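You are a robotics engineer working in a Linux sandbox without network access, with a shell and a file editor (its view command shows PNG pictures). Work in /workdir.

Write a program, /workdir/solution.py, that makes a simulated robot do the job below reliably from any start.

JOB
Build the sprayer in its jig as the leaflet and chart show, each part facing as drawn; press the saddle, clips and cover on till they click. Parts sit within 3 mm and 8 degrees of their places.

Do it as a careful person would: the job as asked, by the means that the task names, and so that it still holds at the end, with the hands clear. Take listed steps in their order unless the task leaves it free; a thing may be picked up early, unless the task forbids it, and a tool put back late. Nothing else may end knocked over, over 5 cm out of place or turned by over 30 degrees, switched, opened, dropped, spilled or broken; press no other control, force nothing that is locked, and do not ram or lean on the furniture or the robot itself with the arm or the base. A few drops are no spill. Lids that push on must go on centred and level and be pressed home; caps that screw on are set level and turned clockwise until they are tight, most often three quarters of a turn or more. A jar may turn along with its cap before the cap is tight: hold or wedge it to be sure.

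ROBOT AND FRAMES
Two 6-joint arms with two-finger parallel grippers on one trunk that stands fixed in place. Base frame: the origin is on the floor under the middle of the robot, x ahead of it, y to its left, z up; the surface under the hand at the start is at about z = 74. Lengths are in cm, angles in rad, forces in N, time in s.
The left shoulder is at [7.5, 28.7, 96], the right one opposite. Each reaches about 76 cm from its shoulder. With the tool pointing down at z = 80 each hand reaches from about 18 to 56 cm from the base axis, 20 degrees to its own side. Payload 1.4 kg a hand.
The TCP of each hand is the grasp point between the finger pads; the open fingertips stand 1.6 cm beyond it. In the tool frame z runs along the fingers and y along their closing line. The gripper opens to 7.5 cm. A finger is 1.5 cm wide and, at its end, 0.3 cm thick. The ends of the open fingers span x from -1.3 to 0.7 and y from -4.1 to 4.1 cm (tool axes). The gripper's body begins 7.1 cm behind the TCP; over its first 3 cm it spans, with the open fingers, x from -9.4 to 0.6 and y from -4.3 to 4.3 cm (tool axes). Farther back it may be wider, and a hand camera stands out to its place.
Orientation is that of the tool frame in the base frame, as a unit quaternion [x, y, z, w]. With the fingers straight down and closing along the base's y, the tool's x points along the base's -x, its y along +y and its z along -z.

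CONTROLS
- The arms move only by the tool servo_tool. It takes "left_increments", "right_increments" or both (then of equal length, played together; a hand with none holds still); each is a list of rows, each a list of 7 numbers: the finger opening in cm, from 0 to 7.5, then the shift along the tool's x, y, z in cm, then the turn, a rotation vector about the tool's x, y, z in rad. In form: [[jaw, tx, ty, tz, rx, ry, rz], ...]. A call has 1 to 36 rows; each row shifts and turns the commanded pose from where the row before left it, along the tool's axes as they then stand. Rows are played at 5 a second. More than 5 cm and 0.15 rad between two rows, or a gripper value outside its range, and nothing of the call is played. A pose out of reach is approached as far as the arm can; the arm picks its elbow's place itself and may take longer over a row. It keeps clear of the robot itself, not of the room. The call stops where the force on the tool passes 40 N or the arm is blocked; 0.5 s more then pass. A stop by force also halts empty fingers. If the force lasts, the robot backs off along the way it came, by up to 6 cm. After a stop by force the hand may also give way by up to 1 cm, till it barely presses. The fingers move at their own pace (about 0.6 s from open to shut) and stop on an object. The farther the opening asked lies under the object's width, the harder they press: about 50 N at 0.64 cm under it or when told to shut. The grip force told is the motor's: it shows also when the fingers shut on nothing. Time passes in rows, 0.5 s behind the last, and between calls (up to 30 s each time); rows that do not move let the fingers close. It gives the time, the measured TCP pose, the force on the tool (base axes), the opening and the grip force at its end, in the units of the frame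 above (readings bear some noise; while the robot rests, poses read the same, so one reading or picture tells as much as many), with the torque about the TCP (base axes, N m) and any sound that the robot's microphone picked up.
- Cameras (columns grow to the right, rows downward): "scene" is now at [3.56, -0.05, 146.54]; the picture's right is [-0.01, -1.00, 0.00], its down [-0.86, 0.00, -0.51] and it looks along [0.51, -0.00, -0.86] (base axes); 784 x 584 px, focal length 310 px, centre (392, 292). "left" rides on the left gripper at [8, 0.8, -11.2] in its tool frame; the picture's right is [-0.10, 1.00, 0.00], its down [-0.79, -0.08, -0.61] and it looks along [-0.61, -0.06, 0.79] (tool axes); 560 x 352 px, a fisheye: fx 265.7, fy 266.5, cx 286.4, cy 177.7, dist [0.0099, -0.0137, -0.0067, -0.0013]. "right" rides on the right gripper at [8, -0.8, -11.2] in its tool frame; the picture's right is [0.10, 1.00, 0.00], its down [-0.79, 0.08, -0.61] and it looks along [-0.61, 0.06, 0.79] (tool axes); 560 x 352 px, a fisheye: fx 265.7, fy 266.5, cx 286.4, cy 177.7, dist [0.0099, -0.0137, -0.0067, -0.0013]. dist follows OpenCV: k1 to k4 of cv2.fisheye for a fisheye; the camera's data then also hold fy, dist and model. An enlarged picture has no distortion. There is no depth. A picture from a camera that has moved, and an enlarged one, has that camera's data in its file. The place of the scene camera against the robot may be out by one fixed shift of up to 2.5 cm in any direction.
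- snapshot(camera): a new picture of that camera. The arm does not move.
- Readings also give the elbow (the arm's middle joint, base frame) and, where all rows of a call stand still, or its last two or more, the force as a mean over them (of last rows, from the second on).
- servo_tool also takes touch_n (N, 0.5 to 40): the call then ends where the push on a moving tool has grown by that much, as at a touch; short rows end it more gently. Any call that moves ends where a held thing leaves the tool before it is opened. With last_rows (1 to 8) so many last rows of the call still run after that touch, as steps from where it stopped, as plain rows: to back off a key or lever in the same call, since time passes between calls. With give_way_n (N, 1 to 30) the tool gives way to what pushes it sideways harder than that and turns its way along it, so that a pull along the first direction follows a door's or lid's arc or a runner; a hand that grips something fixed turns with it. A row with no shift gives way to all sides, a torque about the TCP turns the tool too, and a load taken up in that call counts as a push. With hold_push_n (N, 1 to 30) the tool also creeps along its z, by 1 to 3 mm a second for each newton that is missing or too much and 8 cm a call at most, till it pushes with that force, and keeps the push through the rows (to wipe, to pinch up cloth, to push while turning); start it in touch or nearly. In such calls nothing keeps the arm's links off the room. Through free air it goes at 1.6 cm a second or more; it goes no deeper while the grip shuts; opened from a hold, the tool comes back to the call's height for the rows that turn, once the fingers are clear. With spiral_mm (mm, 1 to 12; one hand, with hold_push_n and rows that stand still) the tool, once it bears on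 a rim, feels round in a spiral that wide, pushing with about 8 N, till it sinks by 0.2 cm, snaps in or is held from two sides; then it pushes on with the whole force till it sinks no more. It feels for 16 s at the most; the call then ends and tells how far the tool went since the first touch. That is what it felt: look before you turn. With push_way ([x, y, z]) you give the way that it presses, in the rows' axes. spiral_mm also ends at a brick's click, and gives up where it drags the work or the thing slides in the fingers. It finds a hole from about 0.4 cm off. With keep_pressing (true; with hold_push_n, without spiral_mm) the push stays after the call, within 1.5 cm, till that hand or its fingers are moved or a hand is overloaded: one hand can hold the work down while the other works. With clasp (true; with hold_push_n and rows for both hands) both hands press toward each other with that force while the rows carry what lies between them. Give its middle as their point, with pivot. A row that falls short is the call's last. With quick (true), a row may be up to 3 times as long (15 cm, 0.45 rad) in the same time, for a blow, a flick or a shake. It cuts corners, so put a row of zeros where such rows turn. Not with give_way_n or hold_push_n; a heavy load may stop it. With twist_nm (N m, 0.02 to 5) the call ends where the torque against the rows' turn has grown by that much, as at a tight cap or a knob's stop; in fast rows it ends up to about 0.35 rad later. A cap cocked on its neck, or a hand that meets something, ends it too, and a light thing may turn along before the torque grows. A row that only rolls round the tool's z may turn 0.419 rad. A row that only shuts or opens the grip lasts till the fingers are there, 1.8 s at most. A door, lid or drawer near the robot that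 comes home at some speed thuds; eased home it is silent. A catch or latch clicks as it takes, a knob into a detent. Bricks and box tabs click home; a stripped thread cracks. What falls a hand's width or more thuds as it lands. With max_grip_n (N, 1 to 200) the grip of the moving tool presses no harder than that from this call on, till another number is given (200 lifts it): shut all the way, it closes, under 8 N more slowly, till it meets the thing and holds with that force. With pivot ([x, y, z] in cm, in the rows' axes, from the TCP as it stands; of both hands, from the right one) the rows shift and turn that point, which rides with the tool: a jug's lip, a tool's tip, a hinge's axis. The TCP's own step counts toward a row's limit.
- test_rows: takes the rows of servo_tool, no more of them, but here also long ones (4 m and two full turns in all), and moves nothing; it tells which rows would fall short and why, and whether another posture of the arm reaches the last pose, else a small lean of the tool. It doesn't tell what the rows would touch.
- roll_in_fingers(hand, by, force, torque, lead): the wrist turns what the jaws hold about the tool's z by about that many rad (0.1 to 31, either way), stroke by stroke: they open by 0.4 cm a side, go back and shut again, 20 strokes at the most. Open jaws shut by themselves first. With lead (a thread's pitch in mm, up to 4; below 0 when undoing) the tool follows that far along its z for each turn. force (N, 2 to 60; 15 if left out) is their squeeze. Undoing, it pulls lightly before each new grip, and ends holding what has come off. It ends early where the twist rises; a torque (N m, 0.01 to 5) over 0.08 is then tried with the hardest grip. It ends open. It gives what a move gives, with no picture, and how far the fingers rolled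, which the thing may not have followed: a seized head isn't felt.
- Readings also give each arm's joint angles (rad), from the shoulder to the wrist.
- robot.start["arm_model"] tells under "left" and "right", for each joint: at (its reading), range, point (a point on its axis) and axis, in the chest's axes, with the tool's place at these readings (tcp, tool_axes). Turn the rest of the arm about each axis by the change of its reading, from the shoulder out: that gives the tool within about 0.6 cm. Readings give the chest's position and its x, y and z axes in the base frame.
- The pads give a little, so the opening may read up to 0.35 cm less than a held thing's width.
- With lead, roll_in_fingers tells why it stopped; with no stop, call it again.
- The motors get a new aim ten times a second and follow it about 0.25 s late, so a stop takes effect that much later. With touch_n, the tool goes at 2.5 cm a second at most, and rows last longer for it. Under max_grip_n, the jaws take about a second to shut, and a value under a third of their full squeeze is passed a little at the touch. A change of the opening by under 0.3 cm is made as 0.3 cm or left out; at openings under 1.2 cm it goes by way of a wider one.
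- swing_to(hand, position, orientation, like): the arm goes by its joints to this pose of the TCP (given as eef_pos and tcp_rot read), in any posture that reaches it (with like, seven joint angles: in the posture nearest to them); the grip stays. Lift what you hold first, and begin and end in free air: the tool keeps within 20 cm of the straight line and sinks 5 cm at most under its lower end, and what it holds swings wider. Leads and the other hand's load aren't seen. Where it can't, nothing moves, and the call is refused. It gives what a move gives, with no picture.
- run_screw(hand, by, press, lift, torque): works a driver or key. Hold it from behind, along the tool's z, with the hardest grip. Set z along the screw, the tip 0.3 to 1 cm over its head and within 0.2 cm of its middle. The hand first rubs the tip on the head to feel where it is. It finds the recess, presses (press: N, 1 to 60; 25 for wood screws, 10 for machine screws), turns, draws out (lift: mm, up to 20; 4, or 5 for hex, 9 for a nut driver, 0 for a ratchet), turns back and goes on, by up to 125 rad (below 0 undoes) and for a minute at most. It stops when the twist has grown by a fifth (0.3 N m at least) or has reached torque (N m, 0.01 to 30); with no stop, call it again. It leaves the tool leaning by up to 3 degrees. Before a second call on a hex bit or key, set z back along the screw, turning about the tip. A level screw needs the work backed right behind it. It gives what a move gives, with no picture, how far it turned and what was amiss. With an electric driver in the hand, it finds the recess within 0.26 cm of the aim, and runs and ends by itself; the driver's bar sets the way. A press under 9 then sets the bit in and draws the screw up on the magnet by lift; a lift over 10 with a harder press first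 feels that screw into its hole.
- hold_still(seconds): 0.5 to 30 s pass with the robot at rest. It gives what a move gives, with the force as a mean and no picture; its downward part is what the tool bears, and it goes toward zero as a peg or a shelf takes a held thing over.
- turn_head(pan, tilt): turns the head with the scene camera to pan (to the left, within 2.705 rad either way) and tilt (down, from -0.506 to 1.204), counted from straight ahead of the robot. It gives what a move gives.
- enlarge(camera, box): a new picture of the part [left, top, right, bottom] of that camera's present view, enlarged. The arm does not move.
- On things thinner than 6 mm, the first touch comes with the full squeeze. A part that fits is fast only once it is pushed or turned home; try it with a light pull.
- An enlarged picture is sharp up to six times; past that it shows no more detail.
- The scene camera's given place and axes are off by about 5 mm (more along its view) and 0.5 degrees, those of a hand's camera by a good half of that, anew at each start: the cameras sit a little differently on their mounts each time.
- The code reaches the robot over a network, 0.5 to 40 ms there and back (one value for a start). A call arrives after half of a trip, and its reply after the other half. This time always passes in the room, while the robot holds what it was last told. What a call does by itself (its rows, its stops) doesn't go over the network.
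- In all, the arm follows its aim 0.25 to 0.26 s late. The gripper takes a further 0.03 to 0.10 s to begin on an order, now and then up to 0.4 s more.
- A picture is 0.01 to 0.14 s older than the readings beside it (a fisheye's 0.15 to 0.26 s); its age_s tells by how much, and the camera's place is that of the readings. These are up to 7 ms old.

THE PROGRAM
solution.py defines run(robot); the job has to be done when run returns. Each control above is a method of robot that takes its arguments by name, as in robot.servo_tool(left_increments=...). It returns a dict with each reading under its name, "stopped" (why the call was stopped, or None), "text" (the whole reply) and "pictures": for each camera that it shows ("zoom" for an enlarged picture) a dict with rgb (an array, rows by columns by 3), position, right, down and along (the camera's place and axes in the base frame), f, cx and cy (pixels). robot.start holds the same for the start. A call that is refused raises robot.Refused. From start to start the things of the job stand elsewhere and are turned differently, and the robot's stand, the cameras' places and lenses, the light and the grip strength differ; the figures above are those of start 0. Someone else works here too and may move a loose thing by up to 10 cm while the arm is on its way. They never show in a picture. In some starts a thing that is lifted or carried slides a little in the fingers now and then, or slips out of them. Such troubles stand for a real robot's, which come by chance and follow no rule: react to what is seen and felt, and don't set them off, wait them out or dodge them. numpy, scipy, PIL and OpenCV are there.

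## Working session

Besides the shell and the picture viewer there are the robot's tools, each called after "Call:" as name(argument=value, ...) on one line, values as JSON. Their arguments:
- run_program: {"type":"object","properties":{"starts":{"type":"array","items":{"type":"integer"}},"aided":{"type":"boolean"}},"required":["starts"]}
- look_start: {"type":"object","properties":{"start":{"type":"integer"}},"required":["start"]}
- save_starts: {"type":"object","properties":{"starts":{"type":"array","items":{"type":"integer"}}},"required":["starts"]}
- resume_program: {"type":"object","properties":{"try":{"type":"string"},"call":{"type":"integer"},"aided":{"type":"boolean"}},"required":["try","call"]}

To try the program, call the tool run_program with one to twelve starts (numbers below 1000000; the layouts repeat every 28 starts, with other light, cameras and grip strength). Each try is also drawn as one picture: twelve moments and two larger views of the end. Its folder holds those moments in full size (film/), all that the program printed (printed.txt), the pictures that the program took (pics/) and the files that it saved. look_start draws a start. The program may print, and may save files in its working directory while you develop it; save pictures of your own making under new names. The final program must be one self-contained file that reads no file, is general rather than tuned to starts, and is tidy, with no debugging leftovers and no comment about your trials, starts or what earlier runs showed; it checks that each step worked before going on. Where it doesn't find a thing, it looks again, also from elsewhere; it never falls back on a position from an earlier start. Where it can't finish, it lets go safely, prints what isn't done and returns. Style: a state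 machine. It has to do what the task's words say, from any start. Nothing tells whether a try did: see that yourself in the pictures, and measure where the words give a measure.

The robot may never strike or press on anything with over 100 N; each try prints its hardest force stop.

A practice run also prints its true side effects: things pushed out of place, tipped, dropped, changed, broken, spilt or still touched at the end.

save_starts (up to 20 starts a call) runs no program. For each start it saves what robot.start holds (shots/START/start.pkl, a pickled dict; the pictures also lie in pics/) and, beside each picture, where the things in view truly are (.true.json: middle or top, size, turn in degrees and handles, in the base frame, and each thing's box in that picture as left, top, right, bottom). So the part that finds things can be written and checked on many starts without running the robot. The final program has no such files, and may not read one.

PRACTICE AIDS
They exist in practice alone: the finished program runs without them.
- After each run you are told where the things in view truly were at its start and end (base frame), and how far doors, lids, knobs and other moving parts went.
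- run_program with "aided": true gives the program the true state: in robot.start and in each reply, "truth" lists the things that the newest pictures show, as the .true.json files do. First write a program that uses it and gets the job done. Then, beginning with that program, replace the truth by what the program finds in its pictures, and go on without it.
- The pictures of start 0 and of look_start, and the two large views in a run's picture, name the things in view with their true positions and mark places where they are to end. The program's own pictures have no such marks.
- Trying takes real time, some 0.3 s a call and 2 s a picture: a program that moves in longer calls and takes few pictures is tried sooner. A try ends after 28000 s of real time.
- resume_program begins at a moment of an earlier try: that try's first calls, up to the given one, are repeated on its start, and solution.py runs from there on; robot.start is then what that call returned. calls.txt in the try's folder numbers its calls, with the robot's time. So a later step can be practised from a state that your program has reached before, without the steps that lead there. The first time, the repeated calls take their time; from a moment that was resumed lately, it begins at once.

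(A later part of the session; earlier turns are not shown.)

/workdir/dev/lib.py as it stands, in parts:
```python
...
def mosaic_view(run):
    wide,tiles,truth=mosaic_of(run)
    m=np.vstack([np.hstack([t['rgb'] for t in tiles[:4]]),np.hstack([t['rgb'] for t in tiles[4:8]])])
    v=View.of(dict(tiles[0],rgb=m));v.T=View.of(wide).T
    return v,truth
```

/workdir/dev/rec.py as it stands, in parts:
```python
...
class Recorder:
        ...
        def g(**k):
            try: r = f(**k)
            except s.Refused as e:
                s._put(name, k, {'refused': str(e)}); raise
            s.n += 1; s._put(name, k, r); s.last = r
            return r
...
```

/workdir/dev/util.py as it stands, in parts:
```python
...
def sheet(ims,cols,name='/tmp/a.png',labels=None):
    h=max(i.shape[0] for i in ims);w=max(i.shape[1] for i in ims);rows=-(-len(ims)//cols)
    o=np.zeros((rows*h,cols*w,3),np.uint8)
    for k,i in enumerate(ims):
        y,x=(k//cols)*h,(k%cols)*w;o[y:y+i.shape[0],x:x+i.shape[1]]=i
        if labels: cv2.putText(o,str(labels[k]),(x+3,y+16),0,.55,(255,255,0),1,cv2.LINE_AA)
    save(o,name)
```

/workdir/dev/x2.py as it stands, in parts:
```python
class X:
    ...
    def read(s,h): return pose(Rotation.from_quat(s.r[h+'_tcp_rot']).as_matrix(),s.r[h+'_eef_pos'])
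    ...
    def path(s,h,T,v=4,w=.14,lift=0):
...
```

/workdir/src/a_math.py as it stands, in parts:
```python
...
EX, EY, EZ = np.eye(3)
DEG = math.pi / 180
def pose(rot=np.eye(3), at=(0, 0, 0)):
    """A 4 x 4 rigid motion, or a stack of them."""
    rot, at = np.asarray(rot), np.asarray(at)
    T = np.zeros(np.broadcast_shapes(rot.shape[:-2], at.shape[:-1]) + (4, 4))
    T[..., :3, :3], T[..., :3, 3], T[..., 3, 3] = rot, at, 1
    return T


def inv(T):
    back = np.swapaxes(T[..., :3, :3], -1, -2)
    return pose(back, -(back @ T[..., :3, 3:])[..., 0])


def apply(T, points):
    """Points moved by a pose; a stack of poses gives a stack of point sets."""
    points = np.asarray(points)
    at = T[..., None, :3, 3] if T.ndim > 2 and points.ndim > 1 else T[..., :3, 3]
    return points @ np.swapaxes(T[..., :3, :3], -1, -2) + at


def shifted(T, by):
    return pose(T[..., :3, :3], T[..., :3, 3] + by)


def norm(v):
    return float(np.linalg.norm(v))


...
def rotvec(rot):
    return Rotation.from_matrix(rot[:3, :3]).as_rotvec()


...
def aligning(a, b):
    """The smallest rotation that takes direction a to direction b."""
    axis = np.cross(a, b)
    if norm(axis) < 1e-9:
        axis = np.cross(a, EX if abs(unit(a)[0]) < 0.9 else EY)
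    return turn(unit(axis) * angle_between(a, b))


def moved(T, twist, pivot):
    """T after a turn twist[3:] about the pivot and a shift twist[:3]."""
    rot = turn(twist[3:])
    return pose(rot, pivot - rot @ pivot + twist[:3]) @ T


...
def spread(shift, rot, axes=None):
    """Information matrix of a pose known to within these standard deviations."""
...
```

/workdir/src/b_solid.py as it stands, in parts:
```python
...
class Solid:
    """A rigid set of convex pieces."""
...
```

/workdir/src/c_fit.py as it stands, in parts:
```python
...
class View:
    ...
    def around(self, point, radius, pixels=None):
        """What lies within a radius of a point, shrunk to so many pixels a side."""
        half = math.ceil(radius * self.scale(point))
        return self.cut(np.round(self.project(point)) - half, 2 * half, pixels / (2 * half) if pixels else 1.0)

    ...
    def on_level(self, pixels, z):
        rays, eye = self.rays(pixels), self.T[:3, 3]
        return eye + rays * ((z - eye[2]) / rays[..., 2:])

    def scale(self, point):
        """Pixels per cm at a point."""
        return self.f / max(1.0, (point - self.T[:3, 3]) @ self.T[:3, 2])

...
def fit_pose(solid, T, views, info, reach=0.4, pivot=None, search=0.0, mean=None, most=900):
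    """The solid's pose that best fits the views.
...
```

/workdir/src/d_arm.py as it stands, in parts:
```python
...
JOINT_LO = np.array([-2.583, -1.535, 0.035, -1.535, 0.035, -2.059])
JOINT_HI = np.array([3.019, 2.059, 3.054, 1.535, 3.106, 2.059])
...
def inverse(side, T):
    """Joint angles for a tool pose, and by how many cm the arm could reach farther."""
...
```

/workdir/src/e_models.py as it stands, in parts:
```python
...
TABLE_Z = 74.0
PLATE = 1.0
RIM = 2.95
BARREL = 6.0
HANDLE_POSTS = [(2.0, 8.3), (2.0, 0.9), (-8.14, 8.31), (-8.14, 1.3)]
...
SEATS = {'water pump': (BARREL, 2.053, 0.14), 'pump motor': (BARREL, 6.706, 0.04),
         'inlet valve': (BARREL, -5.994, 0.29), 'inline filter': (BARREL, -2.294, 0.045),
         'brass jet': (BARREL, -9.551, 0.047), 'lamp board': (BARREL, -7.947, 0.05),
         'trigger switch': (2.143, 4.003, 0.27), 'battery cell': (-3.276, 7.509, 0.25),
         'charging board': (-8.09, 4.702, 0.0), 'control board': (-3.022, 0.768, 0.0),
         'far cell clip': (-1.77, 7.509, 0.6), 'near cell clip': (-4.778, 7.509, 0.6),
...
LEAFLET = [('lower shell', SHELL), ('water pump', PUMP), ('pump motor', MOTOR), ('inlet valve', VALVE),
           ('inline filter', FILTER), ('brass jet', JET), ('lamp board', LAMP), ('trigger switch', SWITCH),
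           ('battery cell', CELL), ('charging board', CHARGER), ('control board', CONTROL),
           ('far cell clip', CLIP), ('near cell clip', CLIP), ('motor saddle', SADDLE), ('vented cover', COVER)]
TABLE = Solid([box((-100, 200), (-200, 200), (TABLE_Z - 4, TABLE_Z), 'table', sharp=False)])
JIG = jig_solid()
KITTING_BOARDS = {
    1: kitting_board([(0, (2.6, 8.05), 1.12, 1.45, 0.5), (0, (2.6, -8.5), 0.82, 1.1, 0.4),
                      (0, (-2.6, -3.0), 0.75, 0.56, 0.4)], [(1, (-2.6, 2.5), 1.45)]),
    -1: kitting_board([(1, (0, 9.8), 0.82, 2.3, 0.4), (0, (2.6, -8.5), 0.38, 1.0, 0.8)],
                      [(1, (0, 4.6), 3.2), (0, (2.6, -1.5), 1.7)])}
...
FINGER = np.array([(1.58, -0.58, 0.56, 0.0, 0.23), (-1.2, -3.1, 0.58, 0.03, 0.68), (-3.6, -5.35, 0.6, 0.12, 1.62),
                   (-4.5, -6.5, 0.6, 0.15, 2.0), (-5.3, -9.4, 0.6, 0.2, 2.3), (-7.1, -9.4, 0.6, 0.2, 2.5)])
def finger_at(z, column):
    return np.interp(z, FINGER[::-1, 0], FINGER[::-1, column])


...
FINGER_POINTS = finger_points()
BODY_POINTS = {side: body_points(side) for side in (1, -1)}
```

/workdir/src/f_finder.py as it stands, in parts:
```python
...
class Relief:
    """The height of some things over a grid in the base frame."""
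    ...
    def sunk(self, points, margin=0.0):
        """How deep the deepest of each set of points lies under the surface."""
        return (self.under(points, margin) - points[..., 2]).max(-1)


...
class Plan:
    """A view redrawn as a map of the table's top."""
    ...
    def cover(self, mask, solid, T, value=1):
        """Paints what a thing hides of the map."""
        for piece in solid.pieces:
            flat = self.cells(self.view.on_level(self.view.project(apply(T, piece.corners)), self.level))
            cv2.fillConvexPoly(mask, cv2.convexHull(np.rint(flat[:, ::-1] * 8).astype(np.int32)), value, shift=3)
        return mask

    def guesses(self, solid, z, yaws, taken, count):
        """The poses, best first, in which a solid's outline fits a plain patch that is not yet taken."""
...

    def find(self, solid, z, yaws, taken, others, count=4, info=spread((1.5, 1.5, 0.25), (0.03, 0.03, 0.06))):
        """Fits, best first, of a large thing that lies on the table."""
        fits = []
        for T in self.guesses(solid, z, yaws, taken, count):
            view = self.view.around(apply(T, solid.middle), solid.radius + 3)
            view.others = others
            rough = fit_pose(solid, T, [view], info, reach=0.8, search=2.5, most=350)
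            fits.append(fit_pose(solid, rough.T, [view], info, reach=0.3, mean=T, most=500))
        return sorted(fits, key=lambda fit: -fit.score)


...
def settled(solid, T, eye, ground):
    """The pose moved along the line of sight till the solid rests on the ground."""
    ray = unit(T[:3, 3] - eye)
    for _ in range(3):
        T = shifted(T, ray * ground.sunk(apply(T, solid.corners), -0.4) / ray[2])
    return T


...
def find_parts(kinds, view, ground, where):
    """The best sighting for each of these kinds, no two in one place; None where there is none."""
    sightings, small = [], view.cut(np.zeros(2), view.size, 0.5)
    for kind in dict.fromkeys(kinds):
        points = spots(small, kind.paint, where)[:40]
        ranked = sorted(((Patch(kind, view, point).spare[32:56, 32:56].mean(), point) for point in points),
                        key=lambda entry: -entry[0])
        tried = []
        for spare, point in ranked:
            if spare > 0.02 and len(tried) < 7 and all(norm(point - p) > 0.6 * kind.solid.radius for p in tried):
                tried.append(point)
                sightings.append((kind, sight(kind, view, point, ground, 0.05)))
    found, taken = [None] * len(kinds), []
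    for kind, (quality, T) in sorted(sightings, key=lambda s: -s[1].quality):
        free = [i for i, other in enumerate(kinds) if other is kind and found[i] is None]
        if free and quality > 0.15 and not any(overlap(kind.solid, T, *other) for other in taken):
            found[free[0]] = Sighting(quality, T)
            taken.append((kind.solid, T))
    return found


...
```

```bash
cd /workdir; cat > src/g_bench.py <<'E'


# ---------------------------------------------------------------- what is believed of the bench

ROBOT_FRONT, ROBOT_PLATE_Z = 19.5, 91.0
LEVEL = spread((1.5, 1.5, 0.3), (0.01, 0.01, 0.06))


class Part:
    """One part of the sprayer: where it is, if that is known, and whether it is built in."""

    def __init__(self, name, kind):
        self.name, self.kind, self.solid = name, kind, kind.solid
        self.T, self.built = None, False

    def middle(self):
        return apply(self.T, self.solid.middle)


class Bench:
    """The jig, the kitting boards, the parts, and what stands behind them."""

    def __init__(self):
        self.parts = [Part(name, kind) for name, kind in LEAFLET]
        self.shell = self.parts[0]
        self.jig, self.boards = None, {}
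        self.scene_camera = None
        self.top = self.walls = None

    def seat(self, part):
        """The pose that a part has when it is built in."""
        shell = self.shell.T if self.shell.built else self.jig @ pose(at=SHELL_IN_JIG)
        return shell @ pose(at=SEATS.get(part.name, (0, 0, 0)))

    def things(self, but=()):
        return ([(JIG, self.jig)] + [(KITTING_BOARDS[side], T) for side, T in self.boards.items()]
                + [(p.solid, p.T) for p in self.parts if p.T is not None and p not in but])

    def backdrop(self, but=()):
        return [(TABLE, pose())] + self.things(but)

    def relief(self, but=(), built=()):
        """The height of everything, with some parts left out and some as if they were built in."""
        relief = Relief(self.things(but) + [(p.solid, self.seat(p)) for p in built])
        np.maximum(relief.height, self.walls, out=relief.height)
        return relief

    def ground(self):
        """What a small part can come to lie on."""
        plates = [(Solid(KITTING_BOARDS[side].pieces[:1]), T) for side, T in self.boards.items()]
        return Relief([(JIG, self.jig)] + plates + [(p.solid, p.T) for p in self.parts
                                                    if p.T is not None and (p.kind.large or p.built)])

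    def on_table(self, points):
        """How far inside the table's free top each point lies."""
        index = np.rint((points[..., :2] - Relief.LOW) / Plan.CELL).astype(int)
        index = np.clip(index, 0, np.array(self.top.shape) - 1)
        return self.top[index[..., 0], index[..., 1]]

    def find_jig(self, view):
        """Finds the jig in the scene camera's view and takes it as the measure of level and height."""
        plan = Plan(view)
        fits = plan.find(JIG, TABLE_Z + PLATE, np.arange(-30, 31, 5) * DEG, np.zeros(plan.table.shape, bool),
                         [(TABLE, pose())], spread((2, 2, 1.5), (0.01, 0.01, 0.06)))
        if not fits or fits[0].score < 0.4:
            return False
        seen = fits[0].T
        jig = moved(seen, np.r_[0, 0, 0, rotvec(aligning(seen[:3, 2], EZ))], view.T[:3, 3])
        self.jig = shifted(jig, EZ * (TABLE_Z + PLATE - jig[2, 3]))
        self.scene_camera = inv(seen) @ view.T
        return True

    def find_large(self, view):
        """Finds the loose large things and the free part of the table's top."""
        plan = Plan(view)
        self.boards = {}
        loose = [p for p in self.parts if p.kind.large and not p.built]
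        for part in loose:
            part.T = None
        taken = plan.cover(np.zeros(plan.table.shape, np.uint8), JIG, self.jig)
        for which in loose[::-1] + list(KITTING_BOARDS):
            solid = which.solid if which in loose else KITTING_BOARDS[which]
            fits = plan.find(solid, TABLE_Z - solid.lo[2], np.arange(0, 360, 6) * DEG, taken,
                             self.backdrop(), spread((1.5, 1.5, 0.3), (0.03, 0.03, 0.06)))
            if fits and fits[0].score > 0.55:
                T = settled(solid, fits[0].T, view.T[:3, 3], Relief())
                plan.cover(taken, solid, T)
                if which in loose:
                    which.T = T
                else:
                    self.boards[which] = fit_pose(solid, pose(aligning(T[:3, 2], EZ) @ T[:3, :3], (*T[:2, 3], TABLE_Z + 0.8)),
                                                  [view.around(T[:3, 3], 16)], spread((1, 1, 0.01), (1e-3, 1e-3, 0.03))).T
        if self.top is None:
            self.outline(plan.table | (taken > 0), plan)

    def outline(self, free, plan):
        """Takes the free top from a map of it; what borders on it at the back is kept clear of."""
        free = cv2.morphologyEx(free.astype(np.uint8), cv2.MORPH_CLOSE, np.ones((5, 5)))
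        free = cv2.morphologyEx(free, cv2.MORPH_OPEN, np.ones((7, 7)))
        edge = max(cv2.findContours(free, cv2.RETR_EXTERNAL, cv2.CHAIN_APPROX_SIMPLE)[0], key=cv2.contourArea)
        free = cv2.drawContours(np.zeros_like(free), [edge], -1, 1, cv2.FILLED)
        free = cv2.morphologyEx(free, cv2.MORPH_CLOSE, np.ones((17, 17)))
        self.top = cv2.distanceTransform(free, cv2.DIST_L2, 3) * plan.CELL
        behind = cv2.distanceTransform(1 - free, cv2.DIST_L2, 3) * plan.CELL * (plan.x[:, None] > 55)
        walls = TABLE_Z + np.minimum(4 * behind, 30)
        walls[plan.x < ROBOT_FRONT] = ROBOT_PLATE_Z
        self.walls = cv2.resize(walls.astype(np.float32), Relief().height.shape[::-1])

    def find_small(self, view, parts):
        """Looks for these small parts in a view; those that it doesn't show are left unknown."""
        for part in parts:
            part.T = None
        view.others = self.backdrop()
        kinds = [part.kind for part in parts]
        for part, seen in zip(parts, find_parts(kinds, view, self.ground(), lambda p: self.on_table(p) > 0)):
            part.T = seen and seen.T

    def survey(self, view):
        view.T = self.jig @ self.scene_camera
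        small = [p for p in self.parts if not p.kind.large and not p.built]
        for part in small:
            part.T = None
        self.find_large(view)
        self.find_small(view, small)
E
cat > src/h_plan.py <<'E'


# ---------------------------------------------------------------- ways to hold a part

Grips = namedtuple('Grips', 'T width cost')
TIP = FINGER[0, 0]


def patch_points(patches):
    grids = [np.meshgrid(*(np.linspace(lo, hi, 1 + round((hi - lo) / 0.14)) for lo, hi in patch)) for patch in patches]
    return np.vstack([np.stack(grid, -1).reshape(-1, 2) for grid in grids])


def skin_points(solid, step):
    """Points along all edges of a solid."""
    counts = 2 + (np.linalg.norm(solid.edges[:, 1] - solid.edges[:, 0], axis=1) / step).astype(int)
    points = np.vstack([np.linspace(a, b, n) for (a, b), n in zip(solid.edges, counts)])
    return points[np.unique(np.rint(2 * points / step), axis=0, return_index=True)[1]]


def under_finger(x, z, grow):
    """Whether points lie within a finger's outline, grown by so much."""
    return (z < TIP + grow) & (x < finger_at(z, 2) + grow) & (x > finger_at(z, 1) - 1.3 * grow)


@functools.cache
def grips_of(kind):
    """Tool poses in the part's frame that hold it, their widths, and a cost that is low for firm ones."""
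    found, skin = [], skin_points(kind.solid, 0.5 if kind.large else 0.25)
    for pad, flip, pitch in itertools.product(kind.pads, (1, -1), np.arange(48) * np.pi / 24):
        u, v = np.delete(np.eye(3), pad.axis, 0)
        y, z = flip * np.eye(3)[pad.axis], math.cos(pitch) * u + math.sin(pitch) * v
        if kind.large and z[2] > -0.6:
            continue
        rot, width = np.c_[np.cross(y, z), y, z], pad.span[1] - pad.span[0]
        centre = np.eye(3)[pad.axis] * sum(pad.span) / 2
        face, own, weight = ((p - centre) @ rot for p in (patch_points(pad.patches) @ [u, v] + centre, skin, kind.weight_at))
        step = 0.8 if kind.large else 0.35
        sideways = np.arange(math.floor(face[:, 0].min() / step), face[:, 0].max() / step + 1.5) * step
        ends = np.arange(face[:, 2].min() + 0.25, min(face[:, 2].max() + 0.9, face[:, 2].min() + 6), 0.2)
        x0, z0 = (a.reshape(-1, 1) for a in np.meshgrid(sideways, ends - TIP))
        touch, sure = (under_finger(face[:, 0] - x0, face[:, 2] - z0, grow) & (face[:, 2] - z0 > -1) for grow in (0, -0.22))
        count = np.maximum(touch.sum(1), 1)
        middle = touch @ face[:, ::2] / count[:, None]
        size = np.sqrt(np.maximum(touch @ (face[:, ::2] ** 2).sum(1) / count - (middle ** 2).sum(1), 1e-4))
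        lever = np.linalg.norm(middle - weight[::2], axis=1)
        cost = (0.35 / size + 1.2 * (1 - sure.sum(1) / count) ** 2 + 0.12 * np.maximum(0, -z0[:, 0] - 0.2) * 0
                + (0.12 * (lever + abs(weight[1])) if kind.large else 0.5 * lever)
                + 0.25 * np.abs(middle[:, 1] - z0[:, 0] - 1.0))
        rows = np.flatnonzero((sure.sum(1) > 1) & (size > 0.17))
        rows = rows[cost[rows] < cost[rows].min(initial=9) + 1.6]
        aside = np.abs(own[:, 1]) - width / 2
        near = (aside > 0.03) & (aside < 3.2)
        x, z = own[near, 0] - x0[rows], own[near, 2] - z0[rows]
        hit = under_finger(x, z, 0.12) & (aside[near] < finger_at(z, 4) + 0.55)
        for k in rows[~hit.any(1)]:
            found.append((pose(rot, centre + rot @ (x0[k, 0], 0, z0[k, 0])), width, cost[k]))
    return Grips(*map(np.array, zip(*found)))


def finger_cloud(width, spare, points=FINGER_POINTS):
    """Points over the room that both fingers need to open from a width by so much a side."""
    y = width / 2 + points[:, 1] + spare * (points[:, 1] > 0)
    return np.vstack([np.c_[points[:, 0], way * y, points[:, 2]] for way in (-1, 1)])


def crowding(relief, points, levels):
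    """For each set of points: infinite where the first margin isn't kept, else a cost for the others."""
    cost = np.where(relief.sunk(points, levels[0][0]) > -levels[0][1], np.inf, 0)
    rows = np.flatnonzero(cost == 0)
    for margin, weight in levels[1:]:
        cost[rows] += weight * np.clip(relief.sunk(points[rows], margin) / margin + 1, 0, 1)
    return cost


def posture_cost(side, tools, relief):
    """How awkward tool poses are for an arm: its reach, its joints' ends, and room for its body."""
    q, slack = inverse(side, tools)
    margin = np.minimum(q - JOINT_LO, JOINT_HI - q).min(-1)
    cost = (np.where((slack > 0.7) & (margin > 0.09), 0, np.inf) + 0.25 * np.maximum(0, 3.0 - slack) ** 2
            + 12 * np.maximum(0, 0.35 - margin) ** 2 + 1.5 * (1 + tools[:, 2, 2]) + 3 * tools[:, 2, 1] ** 2
            + 0.06 * np.maximum(0, -side * tools[:, 1, 3] - 8))
    rows = np.flatnonzero(np.isfinite(cost))
    cost[rows] += crowding(relief, apply(tools[rows], BODY_POINTS[side]), [(0.5, 0.4), (1.5, 1.2)])
    return cost


def finger_cost(tools, widths, spare, relief):
    """How crowded the fingers are in these tool poses."""
    cost = np.zeros(len(tools))
    for width in np.unique(widths):
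        rows = np.flatnonzero(widths == width)
        ends = finger_cloud(width, spare, FINGER_POINTS[FINGER_POINTS[:, 2] > 1.5])
        cost[rows] = crowding(relief, apply(tools[rows], ends), [(0, 0.05)])
        rows, cloud = rows[cost[rows] == 0], finger_cloud(width, spare).astype(np.float32)
        for chunk in np.array_split(rows, 1 + len(rows) // 500):
            cost[chunk] = crowding(relief, apply(tools[chunk].astype(np.float32), cloud), [(0, 0.05), (0.2, 2.0), (0.5, 0.6)])
    return cost


# ---------------------------------------------------------------- planning a part's way to its seat

Move = namedtuple('Move', 'side grip width source target seats cost')
PICK_SPARE, RELEASE_SPARE = 0.4, 0.22
REGRIP_COST = 4.0


class Place:
    """Equivalent poses of a part, and what each grip costs there for each arm."""

    def __init__(self, kind, poses, extras):
        grips = grips_of(kind)
        self.poses, self.count = poses, len(grips.T)
        ups = poses[:, 2, :3]
        self.grip, self.variant = np.nonzero((grips.T[:, :3, 2] @ ups.T < -0.55) & (np.abs(grips.T[:, :3, 1] @ ups.T) < 0.72))
        self.tools = poses[self.variant] @ grips.T[self.grip]
        self.widths, self.extra = grips.width[self.grip], np.asarray(extras)[self.variant]
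        self.entries = None

    def keep(self, rows):
        for name in ('grip', 'variant', 'tools', 'widths', 'extra'):
            setattr(self, name, getattr(self, name)[rows])

    def rate(self, relief, spare, wanted=None):
        """Rates the wanted grips here; gives the cost by arm and grip."""
        if wanted is not None:
            self.keep(wanted[self.grip])
        self.entries = self.extra + np.array([posture_cost(side, self.tools, relief) for side in (1, -1)])
        rows = np.flatnonzero(np.isfinite(self.entries).any(0))
        self.entries[:, rows] += finger_cost(self.tools[rows], self.widths[rows], spare, relief)
        return self.by_grip(self.entries)

    def by_grip(self, entries):
        cost = np.full(entries.shape[:-1] + (self.count,), np.inf, np.float32)
        if len(self.grip):
            grips, first = np.unique(self.grip, return_index=True)
            cost[..., grips] = np.minimum.reduceat(entries, first, axis=-1)
        return cost

    def pose_for(self, arm, grip):
        rows = np.flatnonzero(self.grip == grip)
        return self.poses[self.variant[rows[self.entries[arm, rows].argmin()]]]
E
python3 - <<'E'
p='/workdir/src/f_finder.py';s=open(p).read()
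s=s.replace("def find(self, solid, z, yaws, taken, others, count=4, info=spread((1.5, 1.5, 0.25), (0.03, 0.03, 0.06))):","def find(self, solid, z, yaws, taken, others, info):").replace("self.guesses(solid, z, yaws, taken, count):","self.guesses(solid, z, yaws, taken, 4):")
s=s.replace("sightings, small = [], view.cut(np.zeros(2), view.size, 0.5)","middle = view.on_level(view.size / 2, TABLE_Z)\n    sightings, small = [], view.cut(np.zeros(2), view.size, min(1.0, 11 / view.scale(middle)))")
open(p,'w').write(s)
p='/workdir/src/e_models.py';s=open(p).read()
s=s.replace("RIM = 2.95\n","SHELL_IN_JIG = (0.02, 0.04, 2.95)\n")
open(p,'w').write(s)
E
cat > /tmp/t.py <<'E'
import sys;sys.path.insert(0,'/workdir/dev')
from lib import *
for n,k in LEAFLET:
    t=time.time();g=grips_of(k);print(n,len(g.T),[(w.round(2),(g.width==w).sum(),g.cost[g.width==w].min().round(2)) for w in np.unique(g.width)],round(time.time()-t,2))
ims=[]
for run in ('010_start28','011_start29','011_start31'):
    v,truth=mosaic_view(run);b=Bench();t=time.time();b.find_jig(v);b.survey(v);print(time.time()-t,[p.name for p in b.parts if p.T is None])
    pickle.dump((b.jig,b.boards,b.top,b.walls,[p.T for p in b.parts]),open('/tmp/bench_%s.pkl'%run[-2:],'wb'))
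    t=time.time();r=b.relief();print(time.time()-t)
    ims.append(cv2.applyColorMap(np.clip((r.height[::-2,::-2]-74)*50,0,255).astype(np.uint8),cv2.COLORMAP_TURBO)[:,:,::-1])
sheet(ims,2)
E
python3 /tmp/t.py 2>&1 | sed 's/np.float64//g;s/np.int64//g'
```

```text
lower shell 3626 [((1.51), (1758), (1.15)), ((2.02), (134), (2.26)), ((3.61), (1734), (1.75))] 0.48
water pump 42265 [((2.6), (37720), (0.63)), ((3.5), (4545), (1.03))] 0.99
pump motor 11286 [((2.7), (7938), (0.52)), ((4.2), (3348), (1.34))] 0.31
inlet valve 21888 [((1.8), (2184), (1.12)), ((2.1), (10128), (0.66)), ((2.2), (9576), (0.66))] 0.39
inline filter 12076 [((1.8), (5740), (0.5)), ((3.2), (6336), (0.75))] 0.17
brass jet 2865 [((1.6), (2865), (0.76))] 0.04
lamp board 9164 [((0.16), (2904), (1.46)), ((3.4), (6260), (0.54))] 0.78
trigger switch 20432 [((0.62), (14820), (0.64)), ((2.8), (5612), (0.64))] 0.31
battery cell 18720 [((1.8), (12384), (0.5)), ((6.5), (6336), (0.75))] 0.23
charging board 11284 [((0.16), (6520), (0.96)), ((4.0), (4764), (0.53))] 0.79
control board 3357 [((0.16), (3357), (1.06))] 1.49
far cell clip 20130 [((1.2), (12412), (0.61)), ((2.7), (7718), (0.72))] 0.26
near cell clip 20130 [((1.2), (12412), (0.61)), ((2.7), (7718), (0.72))] 0.0
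motor saddle 25396 [((1.2), (17048), (0.65)), ((3.6), (8348), (0.7))] 0.37
vented cover 3551 [((1.51), (1725), (1.16)), ((2.02), (101), (2.24)), ((3.61), (1725), (1.76))] 0.36
18.57357430458069 []
0.0287935733795166
17.65986156463623 []
0.028835773468017578
16.239978313446045 []
0.029506683349609375
```

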